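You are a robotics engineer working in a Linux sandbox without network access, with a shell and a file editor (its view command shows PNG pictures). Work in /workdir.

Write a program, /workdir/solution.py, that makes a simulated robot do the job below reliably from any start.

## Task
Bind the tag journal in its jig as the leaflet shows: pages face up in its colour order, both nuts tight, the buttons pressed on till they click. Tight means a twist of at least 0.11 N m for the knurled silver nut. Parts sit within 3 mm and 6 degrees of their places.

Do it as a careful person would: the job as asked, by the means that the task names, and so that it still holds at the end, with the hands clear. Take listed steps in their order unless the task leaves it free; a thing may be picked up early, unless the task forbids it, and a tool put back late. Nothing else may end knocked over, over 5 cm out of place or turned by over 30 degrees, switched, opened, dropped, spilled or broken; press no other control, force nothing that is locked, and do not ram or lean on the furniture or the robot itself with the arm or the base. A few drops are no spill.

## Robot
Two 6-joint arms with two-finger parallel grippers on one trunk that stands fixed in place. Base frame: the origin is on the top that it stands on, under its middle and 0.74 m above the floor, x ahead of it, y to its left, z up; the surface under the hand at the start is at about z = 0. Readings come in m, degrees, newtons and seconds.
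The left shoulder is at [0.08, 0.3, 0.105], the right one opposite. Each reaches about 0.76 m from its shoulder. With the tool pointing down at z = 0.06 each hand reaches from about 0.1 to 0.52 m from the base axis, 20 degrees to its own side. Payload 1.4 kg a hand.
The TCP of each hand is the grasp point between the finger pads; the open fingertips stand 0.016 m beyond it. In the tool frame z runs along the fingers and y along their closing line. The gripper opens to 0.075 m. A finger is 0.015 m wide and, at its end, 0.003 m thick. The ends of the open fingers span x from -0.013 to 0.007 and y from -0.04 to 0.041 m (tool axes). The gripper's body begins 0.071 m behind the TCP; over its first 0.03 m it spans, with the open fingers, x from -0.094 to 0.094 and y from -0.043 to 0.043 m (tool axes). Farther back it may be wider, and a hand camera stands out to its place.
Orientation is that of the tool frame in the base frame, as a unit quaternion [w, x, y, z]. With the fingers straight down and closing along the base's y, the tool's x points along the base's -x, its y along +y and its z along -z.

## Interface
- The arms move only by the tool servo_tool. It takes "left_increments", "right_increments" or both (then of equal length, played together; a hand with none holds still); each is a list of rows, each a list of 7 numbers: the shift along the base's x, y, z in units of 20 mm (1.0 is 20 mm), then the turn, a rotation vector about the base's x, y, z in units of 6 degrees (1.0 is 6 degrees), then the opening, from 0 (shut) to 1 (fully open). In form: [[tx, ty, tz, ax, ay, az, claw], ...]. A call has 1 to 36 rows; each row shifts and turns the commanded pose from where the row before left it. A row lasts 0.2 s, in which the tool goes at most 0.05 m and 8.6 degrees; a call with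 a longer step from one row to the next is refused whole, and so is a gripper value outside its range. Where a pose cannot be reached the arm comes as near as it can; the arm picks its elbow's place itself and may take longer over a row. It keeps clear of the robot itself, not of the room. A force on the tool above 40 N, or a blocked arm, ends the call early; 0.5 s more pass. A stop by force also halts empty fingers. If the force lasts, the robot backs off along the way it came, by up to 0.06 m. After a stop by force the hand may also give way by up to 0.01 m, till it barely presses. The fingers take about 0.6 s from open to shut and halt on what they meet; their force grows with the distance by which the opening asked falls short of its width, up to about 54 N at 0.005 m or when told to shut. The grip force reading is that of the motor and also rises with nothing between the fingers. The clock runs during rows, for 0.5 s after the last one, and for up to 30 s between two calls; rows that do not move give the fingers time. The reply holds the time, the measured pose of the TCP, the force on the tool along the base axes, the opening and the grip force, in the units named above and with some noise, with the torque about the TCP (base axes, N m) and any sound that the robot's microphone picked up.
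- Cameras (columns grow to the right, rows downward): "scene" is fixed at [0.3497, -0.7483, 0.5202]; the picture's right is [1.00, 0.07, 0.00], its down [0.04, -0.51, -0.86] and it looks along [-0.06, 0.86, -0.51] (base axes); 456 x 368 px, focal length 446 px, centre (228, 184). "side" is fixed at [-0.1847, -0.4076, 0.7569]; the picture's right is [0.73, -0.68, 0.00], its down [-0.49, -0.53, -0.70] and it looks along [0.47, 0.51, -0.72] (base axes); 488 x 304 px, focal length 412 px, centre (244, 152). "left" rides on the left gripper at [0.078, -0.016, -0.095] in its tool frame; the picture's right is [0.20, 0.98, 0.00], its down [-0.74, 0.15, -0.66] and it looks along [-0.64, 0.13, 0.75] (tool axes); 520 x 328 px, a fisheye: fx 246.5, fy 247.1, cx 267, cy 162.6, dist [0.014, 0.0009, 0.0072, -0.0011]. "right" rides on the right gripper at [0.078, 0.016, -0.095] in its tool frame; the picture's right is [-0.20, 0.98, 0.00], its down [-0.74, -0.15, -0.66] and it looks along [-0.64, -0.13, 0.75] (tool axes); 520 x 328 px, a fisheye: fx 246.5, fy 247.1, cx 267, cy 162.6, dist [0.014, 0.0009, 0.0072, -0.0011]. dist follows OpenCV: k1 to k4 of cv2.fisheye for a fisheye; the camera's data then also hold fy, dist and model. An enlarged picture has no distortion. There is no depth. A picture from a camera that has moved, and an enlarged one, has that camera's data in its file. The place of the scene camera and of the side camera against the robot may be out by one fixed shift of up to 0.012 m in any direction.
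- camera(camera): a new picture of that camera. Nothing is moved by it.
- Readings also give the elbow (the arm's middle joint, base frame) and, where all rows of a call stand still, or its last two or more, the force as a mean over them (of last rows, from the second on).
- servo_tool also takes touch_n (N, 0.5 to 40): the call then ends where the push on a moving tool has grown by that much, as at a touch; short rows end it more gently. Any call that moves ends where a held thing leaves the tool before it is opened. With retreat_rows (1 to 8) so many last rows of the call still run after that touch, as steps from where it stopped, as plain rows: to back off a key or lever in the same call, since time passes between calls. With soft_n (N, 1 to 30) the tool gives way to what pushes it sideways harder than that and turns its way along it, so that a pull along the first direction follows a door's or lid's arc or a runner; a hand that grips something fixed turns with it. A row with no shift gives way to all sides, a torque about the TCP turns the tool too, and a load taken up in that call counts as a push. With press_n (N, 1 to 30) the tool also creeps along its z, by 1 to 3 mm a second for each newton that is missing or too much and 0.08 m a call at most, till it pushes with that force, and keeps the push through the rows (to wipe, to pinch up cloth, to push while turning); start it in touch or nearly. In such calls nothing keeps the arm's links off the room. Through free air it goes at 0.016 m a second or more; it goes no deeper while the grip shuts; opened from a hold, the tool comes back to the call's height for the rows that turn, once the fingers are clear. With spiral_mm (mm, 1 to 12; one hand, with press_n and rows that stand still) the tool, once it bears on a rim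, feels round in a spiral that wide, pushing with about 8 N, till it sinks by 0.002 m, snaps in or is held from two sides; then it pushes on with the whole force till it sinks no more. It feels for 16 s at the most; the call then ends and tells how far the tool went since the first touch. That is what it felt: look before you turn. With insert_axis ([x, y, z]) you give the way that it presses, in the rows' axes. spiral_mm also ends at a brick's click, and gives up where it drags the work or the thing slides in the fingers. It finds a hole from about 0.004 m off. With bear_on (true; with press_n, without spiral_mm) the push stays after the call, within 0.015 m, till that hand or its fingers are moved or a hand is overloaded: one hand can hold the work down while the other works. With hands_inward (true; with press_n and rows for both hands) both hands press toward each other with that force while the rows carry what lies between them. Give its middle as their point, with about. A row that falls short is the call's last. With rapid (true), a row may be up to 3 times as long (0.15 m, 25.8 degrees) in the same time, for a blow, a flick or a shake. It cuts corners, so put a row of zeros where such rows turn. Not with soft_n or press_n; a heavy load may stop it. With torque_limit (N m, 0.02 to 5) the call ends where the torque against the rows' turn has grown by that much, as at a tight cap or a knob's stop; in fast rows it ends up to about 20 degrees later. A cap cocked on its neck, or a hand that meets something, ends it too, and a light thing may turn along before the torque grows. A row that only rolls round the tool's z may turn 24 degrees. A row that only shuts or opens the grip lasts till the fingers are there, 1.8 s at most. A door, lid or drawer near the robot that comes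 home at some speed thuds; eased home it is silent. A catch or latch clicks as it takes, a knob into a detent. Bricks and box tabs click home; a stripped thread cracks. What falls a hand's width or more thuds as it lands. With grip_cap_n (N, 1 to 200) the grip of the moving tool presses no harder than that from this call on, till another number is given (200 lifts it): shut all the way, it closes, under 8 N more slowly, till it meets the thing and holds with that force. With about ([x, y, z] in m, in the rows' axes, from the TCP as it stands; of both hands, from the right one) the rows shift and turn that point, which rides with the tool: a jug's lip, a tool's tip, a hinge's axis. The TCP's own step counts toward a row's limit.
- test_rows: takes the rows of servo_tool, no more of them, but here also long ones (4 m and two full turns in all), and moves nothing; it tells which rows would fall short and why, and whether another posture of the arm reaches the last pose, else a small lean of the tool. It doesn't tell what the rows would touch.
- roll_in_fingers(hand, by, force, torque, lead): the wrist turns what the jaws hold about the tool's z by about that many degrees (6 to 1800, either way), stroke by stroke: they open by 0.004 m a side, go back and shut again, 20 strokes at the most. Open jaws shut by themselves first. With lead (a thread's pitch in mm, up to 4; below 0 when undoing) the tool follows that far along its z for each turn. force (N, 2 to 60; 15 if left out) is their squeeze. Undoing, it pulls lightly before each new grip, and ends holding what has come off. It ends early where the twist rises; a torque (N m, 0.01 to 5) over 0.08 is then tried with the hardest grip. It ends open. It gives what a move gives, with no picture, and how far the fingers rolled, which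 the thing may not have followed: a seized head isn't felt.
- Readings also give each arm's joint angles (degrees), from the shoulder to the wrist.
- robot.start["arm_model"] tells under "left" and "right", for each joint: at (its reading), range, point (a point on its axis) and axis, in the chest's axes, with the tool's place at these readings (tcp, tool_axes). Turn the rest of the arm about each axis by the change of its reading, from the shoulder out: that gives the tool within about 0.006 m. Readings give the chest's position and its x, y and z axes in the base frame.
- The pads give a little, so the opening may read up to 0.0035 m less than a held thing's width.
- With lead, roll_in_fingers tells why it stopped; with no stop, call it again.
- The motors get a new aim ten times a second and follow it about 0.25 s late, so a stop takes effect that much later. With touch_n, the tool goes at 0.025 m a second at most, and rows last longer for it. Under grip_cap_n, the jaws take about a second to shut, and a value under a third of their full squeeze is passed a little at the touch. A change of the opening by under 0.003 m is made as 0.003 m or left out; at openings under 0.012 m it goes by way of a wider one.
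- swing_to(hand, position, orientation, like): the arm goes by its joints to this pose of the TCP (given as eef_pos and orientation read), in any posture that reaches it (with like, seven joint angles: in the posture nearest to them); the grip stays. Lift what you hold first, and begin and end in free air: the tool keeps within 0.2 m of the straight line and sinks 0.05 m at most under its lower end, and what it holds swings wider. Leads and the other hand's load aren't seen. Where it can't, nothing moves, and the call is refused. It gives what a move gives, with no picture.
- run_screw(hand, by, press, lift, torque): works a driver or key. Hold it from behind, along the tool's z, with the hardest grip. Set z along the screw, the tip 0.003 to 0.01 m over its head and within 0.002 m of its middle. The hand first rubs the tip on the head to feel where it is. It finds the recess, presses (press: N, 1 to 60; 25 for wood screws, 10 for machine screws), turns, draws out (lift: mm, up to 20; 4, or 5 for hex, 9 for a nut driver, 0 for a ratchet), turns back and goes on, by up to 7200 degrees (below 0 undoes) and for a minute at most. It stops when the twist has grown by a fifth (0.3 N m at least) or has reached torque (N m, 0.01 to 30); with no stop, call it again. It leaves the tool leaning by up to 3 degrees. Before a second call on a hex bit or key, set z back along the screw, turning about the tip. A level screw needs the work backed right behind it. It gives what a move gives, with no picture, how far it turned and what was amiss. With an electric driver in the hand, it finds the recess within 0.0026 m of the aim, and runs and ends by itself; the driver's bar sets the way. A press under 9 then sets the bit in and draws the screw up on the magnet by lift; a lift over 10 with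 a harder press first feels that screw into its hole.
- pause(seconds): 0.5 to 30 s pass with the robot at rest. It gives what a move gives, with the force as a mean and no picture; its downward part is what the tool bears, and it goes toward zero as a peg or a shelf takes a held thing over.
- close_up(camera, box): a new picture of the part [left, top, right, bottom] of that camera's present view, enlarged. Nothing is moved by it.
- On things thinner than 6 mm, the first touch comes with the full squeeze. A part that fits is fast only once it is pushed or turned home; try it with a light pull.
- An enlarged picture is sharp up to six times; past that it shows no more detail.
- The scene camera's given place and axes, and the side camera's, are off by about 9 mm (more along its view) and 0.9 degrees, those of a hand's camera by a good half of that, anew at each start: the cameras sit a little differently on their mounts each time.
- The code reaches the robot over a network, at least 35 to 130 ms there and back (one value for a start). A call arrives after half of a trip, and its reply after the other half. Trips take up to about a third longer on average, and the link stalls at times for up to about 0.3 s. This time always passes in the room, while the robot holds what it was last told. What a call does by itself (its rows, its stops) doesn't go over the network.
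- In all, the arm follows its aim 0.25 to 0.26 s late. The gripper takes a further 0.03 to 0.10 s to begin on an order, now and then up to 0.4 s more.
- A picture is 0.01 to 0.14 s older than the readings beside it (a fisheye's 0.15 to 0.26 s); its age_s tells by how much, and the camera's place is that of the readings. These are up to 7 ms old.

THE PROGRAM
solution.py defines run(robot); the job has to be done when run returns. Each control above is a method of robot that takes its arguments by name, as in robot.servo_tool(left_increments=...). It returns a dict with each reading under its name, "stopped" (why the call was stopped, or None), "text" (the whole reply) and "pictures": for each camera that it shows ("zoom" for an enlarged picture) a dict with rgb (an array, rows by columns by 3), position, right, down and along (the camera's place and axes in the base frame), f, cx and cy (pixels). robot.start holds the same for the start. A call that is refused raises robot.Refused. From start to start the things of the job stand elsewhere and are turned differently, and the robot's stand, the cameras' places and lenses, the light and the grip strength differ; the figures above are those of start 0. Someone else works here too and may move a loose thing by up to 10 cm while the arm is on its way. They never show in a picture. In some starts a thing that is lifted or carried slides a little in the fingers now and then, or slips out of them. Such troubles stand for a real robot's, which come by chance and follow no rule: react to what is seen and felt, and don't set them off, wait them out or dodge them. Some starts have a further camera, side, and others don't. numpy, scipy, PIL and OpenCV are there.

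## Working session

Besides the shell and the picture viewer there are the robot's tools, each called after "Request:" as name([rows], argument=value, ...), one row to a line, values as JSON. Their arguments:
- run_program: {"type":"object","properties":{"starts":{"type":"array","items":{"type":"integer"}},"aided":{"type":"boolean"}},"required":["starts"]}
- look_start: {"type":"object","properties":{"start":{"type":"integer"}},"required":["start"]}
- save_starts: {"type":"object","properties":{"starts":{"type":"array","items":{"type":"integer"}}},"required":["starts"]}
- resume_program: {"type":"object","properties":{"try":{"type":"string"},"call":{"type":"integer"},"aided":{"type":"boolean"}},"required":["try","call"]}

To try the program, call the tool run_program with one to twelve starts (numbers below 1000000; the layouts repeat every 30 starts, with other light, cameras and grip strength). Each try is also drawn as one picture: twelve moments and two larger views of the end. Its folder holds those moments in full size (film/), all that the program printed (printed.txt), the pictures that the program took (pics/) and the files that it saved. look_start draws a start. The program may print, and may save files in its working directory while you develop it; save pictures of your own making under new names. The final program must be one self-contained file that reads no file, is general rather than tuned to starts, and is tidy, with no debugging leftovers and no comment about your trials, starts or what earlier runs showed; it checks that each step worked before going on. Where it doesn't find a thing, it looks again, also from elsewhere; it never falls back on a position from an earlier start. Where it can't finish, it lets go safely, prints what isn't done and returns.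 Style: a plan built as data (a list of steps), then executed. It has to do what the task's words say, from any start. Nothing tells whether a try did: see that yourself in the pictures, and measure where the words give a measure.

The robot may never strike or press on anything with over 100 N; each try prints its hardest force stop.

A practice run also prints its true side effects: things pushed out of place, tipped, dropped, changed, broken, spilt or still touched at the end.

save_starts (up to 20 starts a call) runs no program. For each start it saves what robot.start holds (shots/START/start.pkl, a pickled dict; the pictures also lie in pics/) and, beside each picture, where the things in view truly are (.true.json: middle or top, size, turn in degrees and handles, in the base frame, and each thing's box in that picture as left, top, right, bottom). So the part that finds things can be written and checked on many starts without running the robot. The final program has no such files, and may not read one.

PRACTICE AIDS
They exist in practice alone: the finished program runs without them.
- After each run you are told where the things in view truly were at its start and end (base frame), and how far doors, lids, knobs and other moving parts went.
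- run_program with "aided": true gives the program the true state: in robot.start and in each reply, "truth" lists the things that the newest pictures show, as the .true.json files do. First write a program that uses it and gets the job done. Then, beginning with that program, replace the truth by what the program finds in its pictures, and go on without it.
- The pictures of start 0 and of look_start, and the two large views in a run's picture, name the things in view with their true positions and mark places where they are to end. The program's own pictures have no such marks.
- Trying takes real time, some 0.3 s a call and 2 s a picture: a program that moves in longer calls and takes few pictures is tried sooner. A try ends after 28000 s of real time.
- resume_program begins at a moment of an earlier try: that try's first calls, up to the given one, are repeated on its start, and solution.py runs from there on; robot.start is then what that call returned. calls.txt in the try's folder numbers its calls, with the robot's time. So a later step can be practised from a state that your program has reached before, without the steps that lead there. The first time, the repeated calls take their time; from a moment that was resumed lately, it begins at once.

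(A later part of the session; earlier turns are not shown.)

```bash
cd /workdir && ls && ls runs | tail -15 && cat /tmp/off55.txt | tail -40 && wc -l src/*.py
```

```text
build.sh
colours.pkl
colours2.pkl
crop.py
dev.py
e1.py
ed.py
fingers.pkl
lib.py
mock.py
off1.py
off10.py
off11.py
off12.py
off13.py
off2.py
off20.py
off21.py
off3.py
off30.py
off31.py
off32.py
off33.py
off34.py
off35.py
off36.py
off37.py
off38.py
off39.py
off4.py
off40.py
off41.py
off42.py
off43.py
off44.py
off45.py
off46.py
off47.py
off48.py
off49.py
off5.py
off50.py
off51.py
off52.py
off53.py
off54.py
off55.py
off6.py
off7.py
off8.py
off9.py
old
pics
replay.py
replay2.py
rs.py
runs
shots
show.py
solution.py
src
start0
state.py
t.py
tools_truth.py
tr.py
views.pkl
033_start189
033_start190
033_start191
034_start151
034_start171
034_start184
034_start192
034_start193
034_start194
034_start195
034_start196
034_start197
034_start198
034_start199
034_start200
303
027_start47 684 was nut: nut missed 6.5] [0.78, 0.73, 0.66] T[-394,-201,31] y-139 t0
027_start47 684 was nut: teal button FOUND 6.5] [0.78, 0.73, 0.66] T[-394,-201,31] y-139 t0
027_start47 691 was nut: nut missed 6.5] [0.79, 0.76, 0.75] T[-374,-229,27] y-139 t0
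027_start47 691 was nut: teal button FOUND 6.5] [0.79, 0.76, 0.75] T[-374,-229,27] y-139 t0
027_start47 699 was nut: nut missed 6.5] [0.77, 0.76, 0.73] T[-374,-227,27] y-139 t0
027_start47 699 was nut: teal button FOUND 6.5] [0.77, 0.76, 0.73] T[-374,-227,27] y-139 t0
027_start47 707 was nut: nut missed 9.2    6.5] [0.78, 0.77] T[-349,-221,1] y-139 t0
027_start47 707 was nut: teal button FOUND 9.2    6.5] [0.78, 0.77] T[-349,-221,1] y-139 t0
027_start47 715 was nut: nut missed  6.5] [0.77, 0.76, 0.69] T[-348,-222,1] y-139 t0
027_start47 715 was nut: teal button FOUND  6.5] [0.77, 0.76, 0.69] T[-348,-222,1] y-139 t0
033_start184 44 was nut: nut missed  6.5] [0.78, 0.76, 0.67] T[-202,-63,-3] y174 t90
033_start187 19 was nut: nut missed   6.5] [0.7, 0.69, 0.69] T[-133,93,-19] y-107 t0
done
   205 src/a_core.py
   255 src/b_shapes.py
   200 src/c_vision.py
   130 src/d_belief.py
    98 src/dev_hooks.py
    31 src/dev_rec.py
   214 src/e_arm.py
   431 src/f_bench.py
   206 src/g_reach.py
   356 src/h_job.py
     5 src/state.py
    17 src/test_small.py
    25 src/test_survey.py
  2173 total
```

```bash
cd /workdir && cat src/f_bench.py
```

```text
# ---------------------------------------------------------------- the things on the bench

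class Thing:
    """Something that has been seen. Its pose is kept in the tool's frame while an arm holds it."""

    def __init__(self, name, shape, local=np.eye(4), holder=None):
        self.name, self.shape, self.local, self.holder = name, shape, local, holder
        self.levelled, self.fitted, self.brassiness = False, False, 0

    def correct(self, step):
        self.local = nudged(self.local, step)

    @property
    def kind(self):
        return PARTS[self.name].kind

    @property
    def round(self):
        return self.shape.symmetry == 0

    @property
    def small(self):
        return self.shape.symmetry != 1

    @property
    def loose(self):
        return not (self.holder or self.fitted)

    @property
    def pose(self):
        return self.holder.tool @ self.local if self.holder else self.local

    @property
    def middle(self):
        return apply(self.pose, self.shape.middle)

    @property
    def corners(self):
        return apply(self.pose, self.shape.corners)

    def slopes(self):
        if not self.holder:
            return [(self, np.eye(6))]
        return self.holder.geometry.slopes(self.pose[:3, 3]) + [(self, rotated(self.holder.tool[:3, :3]))]

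    def judge_strip(self, colour):
        """Gleaming brass can pass for a pale spacer, so all views of a strip have a say in what it is."""
        self.brassiness += 3 * looks_like("brass bar", colour) - looks_like("spacer", colour)
        if self.brassiness:
            self.name = "brass bar" if self.brassiness > 0 else "spacer"
            self.shape = self.kind.shape

    def gap(self, points):
        """How far the points are from the thing's outline, seen from above it."""
        flat, corners = apply(inverse(self.pose), points)[..., :2], self.shape.corners[:, :2]
        return np.linalg.norm(flat - flat.clip(corners.min(0), corners.max(0)), axis=-1)


# How far a thing may have moved since it was last seen: not at all, or hardly, a little and much.
UNMOVED = [np.zeros((6, 6))]
MOVED = [spread(0.15 * MM, 0.3 * DEG), spread(1.5 * MM, 3 * DEG), spread(4 * MM, 10 * DEG)]
FAIR_MATCH = 0.62


class Bench:
    """Keeps track of the parts with the hands' cameras."""

    def __init__(self, robot):
        self.belief = Belief()
        self.arms = [Arm(robot, side, self.belief) for side in ("left", "right")]
        self.things, self.stands, self.lost, self.fingers = [], [], {}, {}
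        for arm in self.arms:
            self.fingers[arm] = Thing("fingers", fingers_shape(FULL_OPENING), holder=arm)
            self.belief.renew(self.fingers[arm], spread(0.2 * MM, 0.3 * DEG))

    def named(self, name):
        return [thing for thing in self.things if thing.name == name]

    @property
    def jig(self):
        return self.named("jig")[0]

    def park(self, arm):
        if arm.tool[1, 3] * arm.sense < 0.42 or arm.tool[2, 3] < 0.11:
            arm.travel(pose((0.27, 0.46 * arm.sense, 0.125), hand_down(120 * DEG * arm.sense)))

    def make_way_for(self, arm):
        self.park(self.arms[arm is self.arms[0]])

    # -------- bookkeeping

    def add(self, name, T, covariance, arm):
        """Notes a part that the arm's camera sees at the pose T."""
        thing = Thing(name, PARTS[name].kind.shape, T)
        self.things.append(thing)
        self.belief.renew(thing, covariance)
        self.belief.recast(thing, thing.slopes() + arm.geometry.camera_slopes(T[:3, 3]))
        return thing

    def forget(self, thing):
        self.hand_over(thing, None)
        self.lost[thing.name] = thing.middle
        self.things.remove(thing)
        self.belief.drop(thing)

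    def doubt(self, suspect):
        """Forgets the loose things that are suspect, so that they are looked for afresh."""
        for thing in [thing for thing in self.things if thing.loose and thing.name != "jig" and suspect(thing)]:
            self.forget(thing)

    def hand_over(self, thing, holder):
        """From now on the thing goes with that arm's tool, or, with None, stays where it is."""
        T, slopes = thing.pose, thing.slopes()
        if thing.holder:
            thing.holder.held = None
        if holder:
            holder.held = thing
            slopes = through(rotated(holder.tool[:3, :3].T),
                             slopes + through(-np.eye(6), holder.geometry.slopes(T[:3, 3])))
        thing.holder, thing.local, thing.levelled = holder, inverse(holder.tool) @ T if holder else T, False
        self.belief.recast(thing, slopes)

    def attach(self, thing, base, place, covariance):
        """From now on the thing is taken to sit at that place on the base, give or take."""
        thing.local, thing.fitted = base.pose @ place, True
        self.belief.renew(thing, covariance)
        self.belief.recast(thing, thing.slopes() + through(carried(base.pose[:3, :3] @ place[:3, 3]), base.slopes()))

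    def unsettle(self, thing, covariance):
        self.belief.renew(thing, covariance, kept=1.0)

    # -------- measuring

    def view(self, arm, picture, subject=None):
        blockers = [(fingers_shape(arm.reading("opening")), arm.tool)]
        blockers += [(thing.shape, thing.pose) for thing in self.things if thing is not subject and not thing.loose]
        if not subject or subject.name not in ("jig", "posts"):
            blockers += [(JIG.shape, jig.pose) for jig in self.named("jig")]
        return View(picture, arm.geometry.camera, blockers)

    def zoom(self, arm, points, margin=8):
        """An enlarged picture of the part of the camera's view in which the points lie."""
        pixels = arm.lens.project(apply(inverse(arm.geometry.camera), points)).clip(20, arm.lens.size - 20)
        middle, half = (pixels.min(0) + pixels.max(0)) / 2, np.maximum(np.ptp(pixels, axis=0) / 2 + margin, 36)
        return arm.picture(np.clip([middle - half, middle + half], 0, arm.lens.size).astype(int).ravel().tolist())

    def observe(self, arm, picture, thing, moves=UNMOVED, least=FAIR_MATCH, share=0.1):
        """Learns from the thing's edges in the picture. Tells if it is there; None if it is out of view."""
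        view, place = self.view(arm, picture, thing), thing.pose[:3, 3]
        slopes = thing.slopes() + through(-np.eye(6), arm.geometry.camera_slopes(place))
        sight = place - view.eye
        pixel = np.linalg.norm(sight) / picture.focal[0]
        floor = spread(0.1 * MM + 0.7 * pixel, 2.5 * DEG) if thing.round else spread(0.06 * MM + 0.25 * pixel, 0.1 * DEG)
        floor[:3, :3] += np.outer(sight, sight) * (0.001 + np.sqrt(floor[0, 0]) / np.ptp(thing.shape.corners[:, 1])) ** 2
        best, top_merit = None, 0.0
        for rank, move in enumerate(moves):
            sighting = view.fit(thing.shape, thing.pose, 2 * (self.belief.doubt(slopes) + floor + move))
            if sighting is None or sighting.share < share:
                if rank == 0:
                    return None
                continue
            share = max(share, 0.7 * sighting.share)
            sizes, ways = np.linalg.eigh(sighting.information)
            root = (ways * np.sqrt(sizes.clip(1e-3))).T
            residual = root @ between(thing.pose, sighting.pose) + np.linalg.solve(root.T, sighting.pull)
            noise = np.eye(6) + root @ floor @ root.T
            surprise = self.belief.surprise(through(root, slopes), residual, noise + root @ move @ root.T)
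            merit = sighting.quality - 0.04 * rank - 0.003 * surprise
            if sighting.quality > least + 0.05 * rank and surprise < 50 and merit > top_merit:
                best, top_merit = (rank, through(root, slopes), residual, noise), merit
            if top_merit > 0.88 and surprise < 15:
                break
        if best is None:
            return False
        self.unsettle(thing, moves[best[0]])
        self.belief.learn(*best[1:])
        if thing.loose and (best[0] or not thing.levelled):
            self._level(thing)
        if thing.loose and thing.kind in (SPACER, BAR):
            thing.judge_strip(view.colour(apply(thing.pose, thing.kind.face)))
        return True

    def _level(self, thing):
        """Takes the thing to lie flat on one of the bench's levels, once only one of them suits it."""
        slopes, noise = [(thing, np.eye(6)[2:5])], spread(0.4 * MM, 0.15 * DEG)[2:5, 2:5]
        levels = [JIG_TOP] if thing.name == "jig" else [TABLE_TOP, BOARD_TOP] + [STAND_TOP] * (not thing.round)
        residuals = [np.r_[level - thing.pose[2, 3], np.cross(thing.pose[:3, 2], EZ)[:2]] for level in levels]
        surprises = np.array([self.belief.surprise(slopes, residual, noise) for residual in residuals])
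        thing.levelled = surprises.min() < 12 and np.sum(surprises < surprises.min() + 12) == 1
        if thing.levelled:
            self.belief.learn(slopes, residuals[surprises.argmin()], noise)

    def look(self, arm):
        """A wide picture, from which the fingers and the flat things near by are measured again."""
        picture = arm.picture()
        if arm.claw == 1:
            self.observe(arm, picture, self.fingers[arm], least=0.8, share=0.35)
        for thing in self.things:
            if thing.loose and not thing.round and np.linalg.norm(thing.middle - picture.read[:3, 3]) < 0.33:
                self.observe(arm, picture, thing, least=0.8, share=0.6)
        return picture

    def check(self, arm, thing, least=FAIR_MATCH):
        """Looks closely at a thing and tells whether it is there; follows it if it has moved a little."""
        return bool(self.observe(arm, self.zoom(arm, thing.corners, margin=14), thing, MOVED, least))


# ---------------------------------------------------------------- searching

# Places from which an arm looks round: x, y to its own side, heading of the camera's side, lean.
FIRST_LOOKS = [(0.30, 0.24, 90, 0), (0.30, 0.11, 90, 0), (0.27, -0.01, 90, 10), (0.17, 0.13, 170, 0),
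               (0.30, 0.37, 90, 0)]
FURTHER_LOOKS = [(0.30, 0.42, 180, 0), (0.28, 0.52, 270, 0), (0.40, 0.52, 210, 12), (0.40, 0.40, 240, 12),
                 (0.40, 0.28, 60, -12), (0.40, 0.16, 60, -12), (0.40, 0.08, 120, 12), (0.24, 0.22, 180, 0),
                 (0.08, 0.16, 60, 0), (0.08, 0.16, 120, 0), (0.24, 0.52, 210, 0), (0.08, 0.52, 150, -12),
                 (0.08, 0.52, 330, 0)]
LOOK_HEIGHT = 0.12


def lookout(arm, x, y, heading, lean):
    return pose((x, y * arm.sense, LOOK_HEIGHT), hand_down(heading * DEG * arm.sense, lean * DEG))


def tipped(guesses, *angles):
    """The guesses, tipped about their middles by each of the angles and to all sides."""
    return [(kind, swung(apply(T, kind.shape.middle), (x, y, 0)) @ T) for kind, T in guesses for angle in angles
            for x, y in ring(0, 0, angle * DEG, 1 + round(11 * abs(np.sin(angle * DEG)) ** 0.5))]


def deepened(covariance, sight, share):
    """The covariance with more doubt along the line of sight."""
    return covariance + np.pad(np.outer(sight, sight), (0, 3)) * share ** 2


def small_attempts(kinds, spot, eye, depth_doubt):
    """For round parts seen at a spot: lying flat, there or beside it, or aslant, or on their rim or face."""
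    flat = [(kind, pose(spot - kind.shape.middle)) for kind in kinds]
    nuts, buttons = ([guess for guess in flat if (guess[0] is NUT) == wanted] for wanted in (True, False))
    turned = nuts + [(kind, T @ flat_pose(0, 0, 0, yaw * DEG)) for kind, T in buttons for yaw in (0, 10, 20)]
    beside = [(kind, shifted(T, (x, y, 0))) for kind, T in turned for x, y in ring(0, 0, 0.45 * kind.width, 5)]
    level, anyhow = (deepened(spread(4 * MM, np.array(angles) * DEG), spot - eye, depth_doubt)
                     for angles in ((5, 5, 3), (12, 12, 12)))
    return [(turned, level), (beside, level), (tipped(nuts, 40, 88) + tipped(buttons, 22), anyhow),
            (tipped(buttons, 55, 90, 125, 155, 180), anyhow)]


def own_colour(view, kind, T):
    """The colour that a part at T shows, or None.

    From the side only a nut is known, by the gleam of its facets; a button's back has to show its dark hole.
    """
    eye = apply(inverse(T), view.eye)
    if kind.shape.sidelong(eye):
        side = np.array([[(x, y, z) for z in (3, 5.5, 8)] for x, y in ring(0, 0, 8, 48) if unit(eye[:2]) @ (x, y) > 3])
        shades = sampled(view.picture.rgb, view.project(apply(T, side * MM))).astype(float)
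        striped = shades.mean(1).std(0).mean() > 20 + 4 * shades.std(1).mean()
        return np.median(shades, axis=(0, 1)) if kind is NUT and striped else None
    colour, hole = view.colour(apply(T, kind.face * (1, 1, eye[2] > 0))), view.colour(apply(T, band(1.2, 0)))
    if colour is None or eye[2] > 0 or kind in REVERSIBLE:
        return colour
    return colour if hole is not None and hole.max() < 0.8 * colour.max() + 15 else None


def convincing(view, kind, sighting):
    """Whether enough of the kind's edges are matched. Seen edge on, a flat part matches any straight line."""
    shape, eye = kind.shape, apply(inverse(sighting.pose), view.eye)
    if sighting.share < 0.55 or apply(sighting.pose, shape.middle)[2] < -12 * MM:
        return False
    if shape.symmetry == 0:
        return sighting.quality > (0.68 if shape.sidelong(eye) else 0.76)
    return abs(unit(eye - shape.middle)[2]) > 0.3 and sighting.quality > (0.76 if shape.symmetry == 1 else 0.81)


def recognise(view, attempts, names):
    """Name, pose and covariance of the part that fits best in the first attempt in which one fits.

    An attempt is a list of (kind, pose) guesses and their covariance.
    """
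    for guesses, covariance in attempts:
        found = []
        for kind, T in guesses:
            sighting = view.fit(kind.shape, T, covariance)
            if sighting and convincing(view, kind, sighting):
                colour = own_colour(view, kind, sighting.pose)
                found += [(sighting.quality, name, sighting.pose, covariance / 4) for name in names
                          if PARTS[name].kind is kind and looks_like(name, colour)]
        if found:
            return max(found, key=lambda entry: entry[0])[1:]
    return None


class Scout:
    """Finds the parts that are missing."""

    def __init__(self, bench):
        self.bench, self.dead_ends = bench, []

    def missing(self):
        return [name for name, part in PARTS.items() if len(self.bench.named(name)) < part.count]

    def _taken(self, place, family, thorough):
        """Whether a known thing accounts for what is seen at a place; a lost one may lie on top of others."""
        if any(LEAFLET.distance(apply(inverse(jig.pose), place * (1, 1, 0) + 10 * MM * EZ)) < -5 * MM
               for jig in self.bench.named("jig")):
            return True
        if thorough:
            return any(thing.kind in family and (thing.loose or thing.round)
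                       and np.linalg.norm(thing.middle - place) < 14 * MM for thing in self.bench.things)
        return any(thing.gap(place) < 4 * MM for thing in self.bench.things if not thing.holder)

    def _known(self, view, name, T):
        """Whether a known part of that name lies uncovered in the line of sight to the one seen at T."""
        sight = unit(apply(T, PARTS[name].kind.shape.middle) - view.eye)
        return any(np.linalg.norm(np.cross(sight, thing.middle - view.eye)) < 9 * MM
                   and view.sees(apply(thing.pose, thing.kind.face + EZ * MM)).mean() > 0.5
                   for thing in self.bench.named(name))

    def _identify(self, arm, attempts):
        """Enlarges a spot and notes the missing part that is there, if there is one."""
        picture = self.bench.zoom(arm, np.vstack([apply(T, kind.shape.corners) for kind, T in attempts[0][0]]))
        view = self.bench.view(arm, picture)
        best = recognise(view, attempts, self.missing())
        if best is None or self._known(view, *best[:2]):
            return False
        self.bench.observe(arm, picture, self.bench.add(*best, arm))
        return True

    def _seek_flat(self, arm, picture, family, kinds, thorough):
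        covariance = spread(np.array([3, 3, 7]) * MM, np.array([7, 7, 3] if thorough else [2, 2, 3]) * DEG)
        view, hints, middle = self.bench.view(arm, picture), [], kinds[0].shape.middle
        for level in JIG_TOP + np.array([0, 18, 36] if thorough else [0]) * MM:
            for T in view.flat_candidates(kinds[0], level):
                place = apply(T, middle)
                if np.linalg.norm(place - view.eye) < 0.35 and not self._taken(place, family, thorough):
                    hints += [view.fit(kind.shape, T, covariance) for kind in kinds]
        hints = [hint for hint in hints if hint and hint.share > 0.6 and hint.quality > (0.5 if thorough else 0.7)]
        tried = []
        for hint in sorted(hints, key=lambda hint: -hint.quality):
            T = arm.geometry.camera @ inverse(view.camera) @ hint.pose
            colour = view.colour(apply(hint.pose, kinds[0].face))
            fresh = not any(within(T, other, 2 * MM, 3 * DEG) for other in tried)
            wanted = any(hint.quality > 0.7 or looks_like(name, colour)
                         for name in self.missing() if PARTS[name].kind in kinds)
            if fresh and wanted and len(tried) < 8 and not self._taken(apply(T, middle), family, thorough):
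                flat = [(kind, T) for kind in kinds]
                anyhow = deepened(spread(4 * MM, 10 * DEG), apply(T, middle) - view.eye, 0.05)
                self._identify(arm, [(flat, covariance)] + [(tipped(flat, 22, 45, 75), anyhow)] * thorough)
                tried.append(T)

    def _seek_small(self, arm, picture, family, kinds, thorough):
        view = self.bench.view(arm, picture)
        spots = [spot for spot in view.small_candidates(BOARD_TOP + 3 * MM)
                 if np.linalg.norm(spot - view.eye) < 0.3 and not self._taken(spot, family, thorough)
                 and sum(np.linalg.norm(spot - tried) < 12 * MM for tried in self.dead_ends) < 3]
        spots.sort(key=lambda spot: any(shape.distance(apply(inverse(T), spot)) < 10 * MM for shape, T in self.bench.stands))
        for spot in spots[:8 if thorough else 5]:
            attempts = small_attempts(kinds, spot, view.eye, 0.08 if thorough else 0.03)
            wanted = any(PARTS[name].kind in kinds for name in self.missing())
            if wanted and not self._taken(spot, family, thorough) and not self._identify(arm, attempts):
                self.dead_ends.append(spot)

    def _seek_on_posts(self, arm):
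        """Tries whether a missing flat part hangs on the posts or leans on their tips."""
        kinds = {PARTS[name].kind for name in self.missing()} & {PAGE, COVER, SPACER, BAR}
        for jig in self.bench.named("jig"):
            guesses = [(kind, jig.pose @ pose(EZ * height * MM, turn(-EY * pitch * DEG))) for kind in kinds
                       for height in (THREAD_FOOT - 2, POST_HEIGHT) for pitch in (0, 7, 14, 21)]
            if guesses and np.linalg.norm(jig.pose[:3, 3] - arm.tool[:3, 3]) < 0.16:
                self._identify(arm, [(guesses, spread(3 * MM, 4 * DEG))])

    def _seek(self, arm, T, thorough=False):
        """Looks for all that is missing, with the tool at T or as near to it as it gets."""
        self.bench.make_way_for(arm)
        with suppress(Trouble):
            arm.travel(T)
        arm.open()
        picture = self.bench.look(arm)
        if thorough:
            self._seek_on_posts(arm)
        for family in FAMILIES:
            kinds = [kind for kind in family if any(PARTS[name].kind is kind for name in self.missing())]
            if kinds:
                (self._seek_small if NUT in family else self._seek_flat)(arm, picture, family, kinds, thorough)

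    def survey(self):
        bench = self.bench
        for arm, place in itertools.product(bench.arms, FIRST_LOOKS):
            self._seek(arm, lookout(arm, *place))
        for arm, place in itertools.product(bench.arms[::-1], FURTHER_LOOKS):
            if self.missing():
                self._seek(arm, lookout(arm, *place))
        self.find("jig").shape = FRAME
        bench.stands = [(TAG_STANDS if thing.shape.symmetry == 1 else STRIP_STAND, raised(thing.pose, STAND_TOP - thing.pose[2, 3]))
                        for thing in bench.things if not thing.round and thing.name != "jig" and thing.pose[2, 3] > JIG_TOP]

    def _lookouts(self, place):
        """Arms and poses from which to search: round the place first, then everywhere."""
        general = [(arm, lookout(arm, *spot)) for arm in self.bench.arms for spot in FIRST_LOOKS + FURTHER_LOOKS]
        if place is None:
            return general
        near = [(arm, arm.above(arm.tool, CLEAR_HEIGHT)) for arm in self.bench.arms
                if np.linalg.norm(arm.tool[:2, 3] - place[:2]) < 0.1]
        arm = self.bench.arms[int(place[1] < 0)]
        foot = arm.chain.points[0]
        for angle, back in ((0, 40), (85, 80), (-85, 80), (0, 130), (0, -50)):
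            rotation = hand_down(arm.easy_heading(place) + angle * DEG)
            span = (place + rotation[:, 0] * back * MM - foot)[:2]
            position = foot[:2] + unit(span) * np.clip(np.linalg.norm(span), 0.18, 0.42)
            if position[0] > 0.14:
                near.append((arm, pose((*position, LOOK_HEIGHT), rotation)))
        return near + sorted(general, key=lambda entry: np.linalg.norm(apply(entry[1], -0.06 * EX) - place))

    def _urgency(self, thing):
        """Of like parts, one that lies on the jig comes first, then one that has strayed from its stand."""
        strayed = not any(within(T, thing.pose, 20 * MM, np.inf) for _, T in self.bench.stands)
        return self.bench.jig.gap(thing.middle) == 0, strayed, thing.pose[1, 3]

    def find(self, name):
        """A loose part of that name. If there is none, it may have been mistaken for a like one."""
        self.dead_ends = []
        for arm, T in self._lookouts(self.bench.lost.get(name)):
            if name in self.missing():
                self._seek(arm, T, thorough=True)
        known = [thing for thing in self.bench.named(name) if thing.loose]
        if not known:
            family = next(family for family in FAMILIES if PARTS[name].kind in family)
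            self.bench.doubt(lambda thing: thing.kind in family)
            raise Trouble(f"no {name} is to be seen")
        return max(known, key=self._urgency)
```

```bash
cd /workdir && cat src/a_core.py src/b_shapes.py
```

```text
import itertools
from collections import namedtuple
from contextlib import suppress
from functools import cached_property, lru_cache

import cv2
import numpy as np
from scipy import fft, ndimage
from scipy.linalg import block_diag
from scipy.spatial import ConvexHull
from scipy.spatial.transform import Rotation

MM = 0.001
DEG = np.pi / 180
EX, EY, EZ = np.eye(3)


class Trouble(Exception):
    """A step did not work out."""


# ---------------------------------------------------------------- poses (4 x 4 matrices)

def unit(v):
    return v / np.linalg.norm(v, axis=-1, keepdims=True)


def turn(vector):
    return cv2.Rodrigues(np.asarray(vector, float))[0]


def turn_vector(rotation):
    return Rotation.from_matrix(rotation).as_rotvec()


def pose(position=(0, 0, 0), rotation=np.eye(3)):
    T = np.eye(4)
    T[:3, :3], T[:3, 3] = rotation, position
    return T


def flat_pose(x, y, z, yaw):
    return pose((x, y, z), turn(EZ * yaw))


def inverse(T):
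    return pose(-T[:3, :3].T @ T[:3, 3], T[:3, :3].T)


def apply(T, points):
    return np.asarray(points) @ T[:3, :3].T + T[:3, 3]


def shifted(T, shift):
    return pose(T[:3, 3] + shift, T[:3, :3])


def raised(T, height):
    return shifted(T, EZ * height)


def swung(point, vector):
    """The move that turns by a rotation vector about a point."""
    rotation = turn(vector)
    return pose(point - rotation @ point, rotation)


def nudged(T, step):
    """T, shifted by step[:3] and turned about its own origin by step[3:] (outer axes)."""
    return pose(T[:3, 3] + step[:3], turn(step[3:]) @ T[:3, :3])


def between(A, B):
    """The step with which nudged() takes A to B."""
    return np.r_[B[:3, 3] - A[:3, 3], turn_vector(B[:3, :3] @ A[:3, :3].T)]


def within(A, B, shift, angle):
    step = between(A, B)
    return np.linalg.norm(step[:3]) < shift and np.linalg.norm(step[3:]) < angle


def righting(axis):
    """The least turn, as a vector, that makes the axis vertical."""
    across = np.cross(axis * np.sign(axis[2]), EZ)
    return across / np.sinc(np.arcsin(min(np.linalg.norm(across), 1)) / np.pi)


def hand_down(heading, lean=0.0):
    """Tool axes with the fingers down, the camera's side towards heading, the wrist leant that way."""
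    return turn(EZ * heading) @ turn(EY * lean) @ np.diag([1.0, -1.0, -1.0])


# ---------------------------------------------------------------- pictures

class Picture:
    """One picture with its lens. Points are given in the camera's own frame."""

    def __init__(self, data):
        self.rgb = np.asarray(data["rgb"])
        self.size = np.array(self.rgb.shape[1::-1])
        self.focal = np.array([data["f"], data.get("fy", data["f"])], float)
        self.centre = np.array([data["cx"], data["cy"]], float) - 0.5
        self.dist = np.asarray(data["dist"], float) if data.get("model") == "fisheye" else None
        axes = np.column_stack([data["right"], data["down"], data["along"]])
        self.read = pose(data["position"], Rotation.from_matrix(axes).as_matrix())

    @cached_property
    def toned(self):
        return toned(self.rgb)

    @cached_property
    def field(self):
        return edge_field(self.toned)

    def _bent(self, angle):
        return angle * np.polyval(np.r_[self.dist[::-1], 1.0], angle ** 2)

    def project(self, points):
        xy, z = points[..., :2], points[..., 2:]
        if self.dist is None:
            return xy / np.maximum(z, 1e-4) * self.focal + self.centre
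        radius = np.maximum(np.linalg.norm(xy, axis=-1, keepdims=True), 1e-9)
        return xy / radius * self._bent(np.minimum(np.arctan2(radius, z), 1.9)) * self.focal + self.centre

    def rays(self, pixels):
        xy = (np.asarray(pixels, float) - self.centre) / self.focal
        if self.dist is None:
            return unit(np.concatenate([xy, np.ones_like(xy[..., :1])], -1))
        bent = np.maximum(np.linalg.norm(xy, axis=-1, keepdims=True), 1e-9)
        table = np.linspace(0, 1.9, 400)
        angle = np.interp(bent, self._bent(table), table)
        return np.concatenate([xy / bent * np.sin(angle), np.cos(angle)], -1)

    def shows(self, pixels, margin=2):
        inside = np.all((pixels >= margin) & (pixels <= self.size - 1 - margin), axis=-1)
        if self.dist is not None:
            inside &= np.linalg.norm((pixels - self.centre) / self.focal, axis=-1) < 1.05
        return inside


# ---------------------------------------------------------------- one arm's links

class Chain:
    """Forward and inverse kinematics, from the robot's own arm model."""

    def __init__(self, model, chest):
        self.used = [i for i, axis in enumerate(model["axis"]) if np.any(axis)]
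        self.at = np.array(model["at"])[self.used] * DEG
        self.limits = np.array(model["range"])[self.used] * DEG
        self.points = np.array(model["point"])[self.used] + chest
        self.axes = unit(np.array(model["axis"], float)[self.used])
        axes = Rotation.from_matrix(np.array(model["tool_axes"]).T).as_matrix()
        self.tool = pose(np.array(model["tcp"]) + chest, axes)
        self.limits[2, 0] = self.joints_for(shifted(self.tool, EX))[2] + 8 * DEG

    def forward(self, joints):
        """The tool's pose, its step (as in nudged) for each joint's turn, and the joints' loads."""
        T, axes, points = np.eye(4), np.zeros((6, 3)), np.zeros((6, 3))
        for i, (angle, axis, point) in enumerate(zip(joints - self.at, self.axes, self.points)):
            axes[i], points[i] = T[:3, :3] @ axis, apply(T, point)
            T = T @ swung(point, axis * angle)
        T = T @ self.tool
        weights = ((2, points[2], 12), (3, points[3], 9), (6, (points[5] + T[:3, 3]) / 2, 9))
        loads = sum((np.cross(place - points, -EZ * newtons) * axes).sum(1) * (np.arange(6) < link)
                    for link, place, newtons in weights)
        return T, np.hstack([np.cross(axes, T[:3, 3] - points), axes]).T, loads

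    def joints_for(self, T):
        """Joint angles, elbow up, that bring the tool to T; beyond its length the arm is straight."""
        base, shoulder, elbow, wrist, knuckle, spindle = self.points
        hub = spindle + self.axes[5] * ((knuckle - spindle) @ self.axes[5])
        move = T @ inverse(self.tool)
        side = self.axes[1]
        ahead = np.cross(side, EZ)

        def angle(axis, a, b):
            return np.arctan2(axis @ np.cross(a, b), a @ b - (a @ axis) * (b @ axis))

        q0 = angle(self.axes[0], ahead, apply(move, hub) - base)
        back = turn(-self.axes[0] * q0)
        goal, rotation = base + back @ (apply(move, hub) - base), back @ move[:3, :3]
        spin = rotation @ self.axes[5]
        pitch = angle(side, self.axes[5], spin)
        pitched = turn(side * pitch)
        q4 = angle(self.axes[4], self.axes[5], pitched.T @ spin)
        q5 = angle(self.axes[5], side, turn(-self.axes[4] * q4) @ pitched.T @ rotation @ side)
        span = goal - pitched @ (hub - wrist) - shoulder
        upper, fore = elbow - shoulder, wrist - elbow
        a, b = np.linalg.norm(upper), np.linalg.norm(fore)
        cosine = (span @ span - a * a - b * b) / (2 * a * b)
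        q2 = np.arccos(np.clip(cosine, -1, 1)) - angle(side, upper, fore)
        q1 = angle(side, upper + turn(side * q2) @ fore, span)
        return self.at + np.array([q0, q1, q2, pitch - q1 - q2, q4, q5])

    def unrolled(self, T, margin):
        """T, turned about the last joint till that is at least the margin from its ends."""
        roll, (low, high) = self.joints_for(T)[5], self.limits[5]
        excess = roll - np.clip(roll, low + margin, high - margin)
        return T @ pose(rotation=turn(-excess * self.axes[5] @ self.tool[:3, :3]))

    def slack(self, T):
        """How far the joint nearest to its end is from it at the pose T (below 0: out of reach)."""
        joints = self.joints_for(T)
        return min((joints - self.limits[:, 0]).min(), (self.limits[:, 1] - joints).min())


# ---------------------------------------------------------------- shapes of the kit's parts

def box_outline(back, front, half_width):
    return [(front, -half_width), (front, half_width), (back, half_width), (back, -half_width)]


def block(xs, ys, zs):
    return list(itertools.product(xs, ys, zs))


def ring(x, y, radius, count=24):
    angles = np.arange(count) * 2 * np.pi / count
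    return np.c_[x + radius * np.cos(angles), y + radius * np.sin(angles)]


def line_edges(a, b, drop=0.0, sure=True, spacing=2.5):
    """Edge samples from a to b (mm). A row: point, direction, height of the wall below, surely seen."""
    a, b = np.array(a, float), np.array(b, float)
    length = np.linalg.norm(b - a)
    end = min(1.5 / length, 0.25)
    parts = np.linspace(end, 1 - end, max(3, int(length / spacing)))
    return np.array([[*(a + (b - a) * t) * MM, *unit(b - a), drop * MM, sure] for t in parts])


def ring_edges(x, y, z, radius, drop=0.0, sure=True, sense=1):
    return np.array([[u * MM, v * MM, z * MM, sense * (y - v) / radius, sense * (u - x) / radius, 0, drop * MM, sure]
                     for u, v in ring(x, y, radius, int(10 + 3 * radius))])


class Shape:
    """Convex solids and the edges that they show. Built in mm, used in m.

    Symmetry is the number of turns about z that look alike (0: round). A shape with a decal, given as
    points on it, is known by that, or by its outline where glare leaves the decal too little contrast.
    """

    def __init__(self, symmetry, decal=None, least_contrast=0):
        self.symmetry, self.decal, self.least_contrast = symmetry, decal, least_contrast
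        self.samples = np.zeros((0, 8))
        self.corners = np.zeros((0, 3))
        self.hulls, self.rods = [], []

    def edged(self, samples):
        self.samples = np.vstack([self.samples, samples])
        return self

    def solid(self, corners):
        corners = np.array(corners, float) * MM
        self.corners = np.vstack([self.corners, corners])
        self.hulls.append(np.unique(ConvexHull(corners).equations.round(7), axis=0))
        return self

    def slab(self, outline, low, high, foot=True):
        for a, b in zip(outline, outline[1:] + outline[:1]):
            self.edged(line_edges((*a, high), (*b, high), high - low))
            if foot:
                self.edged(line_edges((*a, low), (*b, low), low - high, sure=False, spacing=5))
        return self.solid([(x, y, z) for x, y in outline for z in (low, high)])

    def rod(self, x, y, radius, low, high, sure=True):
        self.rods.append((x, y, radius, low, high, sure))
        return self.solid([(u, v, z) for u, v in ring(x, y, radius, 16) for z in (low, high)])

    def pierced(self, thickness):
        for y in (-POST_Y, POST_Y):
            self.edged(ring_edges(0, y, thickness, HOLE_RADIUS, thickness, sense=-1))
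        return self

    @property
    def middle(self):
        return (self.corners.min(0) + self.corners.max(0)) / 2

    def sidelong(self, eye):
        """Whether this is a round shape that shows the eye little but its side, and so its whole outline."""
        width, _, height = np.ptp(self.corners, axis=0)
        return self.symmetry == 0 and abs(unit(eye)[2]) < min(0.45, 0.65 * height / width)

    def edges(self, eye, glaring):
        """The samples that can be seen from the eye, with the outlines of round solids."""
        samples = [self.samples]
        for x, y, radius, low, high, sure in self.rods:
            aside = unit(np.cross(EZ, eye / MM - (x, y, 0)) + 1e-9)[:2] * radius
            samples.append(line_edges((*((x, y) + aside), low), (*((x, y) + aside), high), 0, sure, 1.5))
            samples.append(line_edges((*((x, y) - aside), high), (*((x, y) - aside), low), 0, sure, 1.5))
        samples = np.vstack(samples)
        if self.sidelong(eye):
            samples[:, 7] = np.where(np.abs(samples[:, 5]) > 0.5, 2, 0.5)
        elif self.decal is not None and eye[2] < 0:
            samples[:, 7] = 1
        elif glaring:
            samples[:, 7] = 1 - samples[:, 7]
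        return samples[~self.hides(samples[:, :3], eye, -0.15 * MM)]

    def hides(self, points, eye, margin):
        """Which points have one of the solids, grown by the margin, between them and the eye."""
        hidden = np.zeros(len(points), bool)
        for planes in self.hulls:
            outside = points @ planes[:, :3].T + planes[:, 3] - margin
            rate = (eye - points) @ planes[:, :3].T + 1e-12
            crossing = -outside / rate
            enters = np.where(rate < 0, crossing, 0).max(1)
            hidden |= np.maximum(enters, 0) < np.where(rate > 0, crossing, 1).min(1).clip(max=1)
        return hidden

    def distance(self, points):
        """How far the points lie outside the solids, at the least."""
        return np.min([(points @ planes[:, :3].T + planes[:, 3]).max(-1) for planes in self.hulls], axis=0)


# Flat parts have their origin under the middle between the holes, with x away from the tag's tip.
POST_Y, POST_RADIUS, THREAD_FOOT, POST_HEIGHT, HOLE_RADIUS = 18, 2.5, 40, 50, 2.9
STUD_X, STUD_HEIGHT = {"teal button": -56, "cream button": -92.8}, 6
STRIP = box_outline(-8, 8, 28)


def tag_outline(margin=0.0):
    half = [(9 + margin, 28 + margin), (-104 - 0.4 * margin, 28 + margin), (-116 - margin, 16 + 0.4 * margin)]
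    return half + [(x, -y) for x, y in half[::-1]]


def tag_shape(thickness):
    return Shape(1).slab(tag_outline(), 0, thickness).pierced(thickness)


def frame_shape():
    """The jig's frame, with its origin on the back cover that lies in it."""
    return Shape(1).slab(box_outline(-130, 23, 42), -3, 0)


def with_posts(shape):
    for y in (-POST_Y, POST_Y):
        shape.rod(0, y, POST_RADIUS, 1, POST_HEIGHT - 2).edged(ring_edges(0, y, POST_HEIGHT, 1.3))
    return shape


def stud_shape():
    shape = Shape(0).rod(0, 0, 2, 0, 4.8, sure=False).edged(ring_edges(0, 0, 0, 2, sure=False))
    return shape.edged(ring_edges(0, 0, 4.8, 2)).edged(ring_edges(0, 0, STUD_HEIGHT, 1))


def nut_shape():
    shape = Shape(0).rod(0, 0, 7.95, 0.5, 10.5, sure=False)
    for face, rim in ((0, 0.5), (11, 10.5)):
        shape.edged(ring_edges(0, 0, face, 7.45)).edged(ring_edges(0, 0, rim, 7.95, sure=False))
        shape.edged(ring_edges(0, 0, face, 2.78, sense=-1))
    return shape.solid([(x, y, z) for x, y in ring(0, 0, 7.45, 16) for z in (0, 11)])


def button_shape(radius, least_contrast):
    face, decal = radius - 1, radius - 1.2
    shape = Shape(0, np.vstack([band(share * decal, 10) for share in (0.1, 0.35, 0.6)]), least_contrast)
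    shape.rod(0, 0, radius, 0.5, 8.9, sure=False).edged(ring_edges(0, 0, 10, 0.24 * decal))
    for z, size in ((0.5, radius), (8.9, radius), (10, face)):
        shape.edged(ring_edges(0, 0, z, size, sure=False))
    for x, y in ring(0, 0, 0.6 * decal, 12):
        shape.edged(ring_edges(x, y, 10, 0.14 * decal)[::2])
    shape.edged(ring_edges(0, 0, 0, radius - 0.5)).edged(ring_edges(0, 0, 0, 2.4, sense=-1))
    return shape.solid([(x, y, z) for x, y in ring(0, 0, face, 16) for z in (0, 10)])


def fingers_shape(opening):
    """Both fingers in the tool frame; the samples are their outline as the hand's camera sees it."""
    shape = Shape(1)
    for sense in (-1, 1):
        def at(x, out, z):
            return x, sense * (opening / MM / 2 + out), z
        knee = [at(7, 0.5, -11.4), at(7, 7.7, -11.4), at(-28.9, 0.9, -11.4), at(-28.9, 3, -11.4)]
        shape.solid(knee + [at(x, out, 16) for x in (7, -4.8) for out in (0, 2.8)])
        shape.solid(knee + [at(7, 6, -75), at(7, 35, -75), at(-85, 2.9, -75), at(-85, 20, -75)])
        outline = [at(7.2, 19.1, -39.3), knee[1], at(7, 2.8, 16), at(7, 0.1, 16), at(-4.8, 0, 16), at(-37.8, 1.2, -21.5)]
        for a, b in zip(outline[::sense], outline[::sense][1:]):
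            shape.edged(line_edges(a, b, spacing=2))
    return shape.solid(block((-94, 12), (-60, 60), (-71, -140)))


def body_shape(sense):
    """The robot's pole and its arms' feet, with the room that the arm on that side has to leave them."""
    pole = Shape(1).rod(0, 0, 52, 0, 42).rod(0, 0, 35, 0, 400)
    return pole.rod(60, 300 * sense, 66, 0, 190).rod(60, -300 * sense, 82, 0, 190)


def hand_balls(sense):
    """Middle (tool frame) and radius of the balls that stand for the hand's bulk."""
    return np.array([(0, 0, 0, 14), (0, -30, -50, 21), (0, 30, -50, 21), (88, -15 * sense, -129, 10),
                     (-44, 0, -92, 51), (-44, 0, -130, 51), (-44, 0, -175, 51)]) * MM


def patch(xs, ys, z):
    return np.array([(x, y, z) for x in np.linspace(*xs, 9) for y in np.linspace(*ys, 9)]) * MM


def band(radius, z):
    return np.array([(x, y, z) for x, y in ring(0, 0, radius)]) * MM


class Kind:
    """A part's form. Its face is a set of points at which it shows its own colour."""

    def __init__(self, shape, height, width, face):
        self.shape, self.height, self.width, self.face = shape, height, width, face


PAGE = Kind(tag_shape(2.5).slab(box_outline(-103.5, -65.5, 21), 2.5, 5, foot=False), 2.5 * MM, 56 * MM,
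            patch((-60, -8), (-24, 24), 2.5))
COVER = Kind(tag_shape(4), 4 * MM, 56 * MM, patch((-100, -8), (-24, 24), 4))
SPACER = Kind(Shape(2).slab(STRIP, 0, 3).pierced(3), 3 * MM, 56 * MM, patch((-5, 5), (-12, 12), 3))
BAR = Kind(Shape(2).slab(STRIP, 0, 4).pierced(4), 4 * MM, 56 * MM, patch((-5, 5), (-12, 12), 4))
NUT = Kind(nut_shape(), 11 * MM, 16 * MM, band(6.3, 11))
SMALL_BUTTON = Kind(button_shape(9, 135), 10 * MM, 18 * MM, band(7, 10))
LARGE_BUTTON = Kind(button_shape(15, 48), 10 * MM, 30 * MM, band(12.3, 10))
JIG = Kind(with_posts(frame_shape()).slab(tag_outline(0.3), -0.1, 0, foot=False), 0.0, 84 * MM,
           patch((-100, -8), (-24, 24), 0))
REVERSIBLE = (SPACER, BAR, NUT)
FAMILIES = ([JIG], [PAGE], [COVER], [SPACER, BAR], [NUT, SMALL_BUTTON, LARGE_BUTTON])      # kinds that look alike
FRAME, POSTS, STUD = frame_shape(), with_posts(Shape(1)), stud_shape()

# What the hands keep clear of: the kit's board and leaflet in the jig's frame, a flat part's stands
# in that part's frame, the table in the base frame.
TABLE_TOP, BOARD_TOP, JIG_TOP, STAND_TOP = 0.0, 9 * MM, 13 * MM, 17 * MM
BOARD = Shape(1).solid(block((-449, 341), (-165, 165), (-40, -4)))
LEAFLET = Shape(1).solid(block((-290, 240), (-180, -385), [-13]) + block((-290, 240), [-385], [268]))
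TAG_STANDS = Shape(1).solid(block((-25, -17), (-18, 18), (-30, 0))).solid(block((-94, -86), (-18, 18), (-30, 0)))
STRIP_STAND = Shape(2).solid(block((-4, 4), (-13, 13), (-30, 0)))
TABLE = Shape(1).solid(block((-999, 999), (-999, 999), (-300, 0)))

# looks: ranges of hue (degrees), saturation and brightness, any of which is taken for the part's colour
Part = namedtuple("Part", "kind count looks")
ANY_HUE, ANY = (0, 360), (0, 1)
PARTS = {
    "jig": Part(JIG, 1, [(ANY_HUE, (0, 0.5), (0, 0.55))]),
    "black page": Part(PAGE, 1, [(ANY_HUE, (0, 0.42), (0, 0.45)), (ANY_HUE, (0, 0.6), (0, 0.14))]),
    "pink page": Part(PAGE, 1, [((290, 344), (0.2, 1), (0.4, 1)), ((275, 344), (0.12, 0.35), (0.8, 1))]),
    "cream page": Part(PAGE, 1, [((10, 60), (0, 0.36), (0.5, 1)), ((0, 250), (0, 0.16), (0.5, 1))]),
    "teal page": Part(PAGE, 1, [((160, 205), (0.5, 1), (0.2, 1))]),
    "yellow page": Part(PAGE, 1, [((40, 75), (0.45, 1), (0.35, 1))]),
    "purple page": Part(PAGE, 1, [((245, 288), (0.45, 1), (0.15, 1))]),
    "red cover": Part(COVER, 1, [((346, 375), (0.5, 1), (0.25, 1))]),
    "spacer": Part(SPACER, 6, [((15, 44), (0.24, 0.65), (0.25, 1)), ((42, 53), (0.2, 0.38), (0.7, 1)),
                               ((50, 62), (0.1, 0.3), (0.97, 1))]),
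    "brass bar": Part(BAR, 1, [((33, 50), (0.67, 0.92), (0.2, 1)), ((47, 68), (0.41, 0.8), (0.6, 1))]),
    "nut": Part(NUT, 2, [(ANY_HUE, (0, 0.4), (0.15, 1))]),
    "teal button": Part(SMALL_BUTTON, 1, [((150, 215), ANY, (0.2, 1)), ((165, 200), (0.55, 1), ANY),
                                          (ANY_HUE, (0, 0.15), (0.6, 1))]),
    "cream button": Part(LARGE_BUTTON, 1, [(ANY_HUE, (0, 0.4), (0.5, 1))]),
}


def looks_like(name, rgb):
    if rgb is None:
        return False
    hue, saturation, brightness = cv2.cvtColor(np.float32([[rgb]]) / 255, cv2.COLOR_RGB2HSV)[0, 0]
    return any((hue - h[0]) % 360 <= h[1] - h[0] and s[0] <= saturation <= s[1] and v[0] <= brightness <= v[1]
               for h, s, v in PARTS[name].looks)
```

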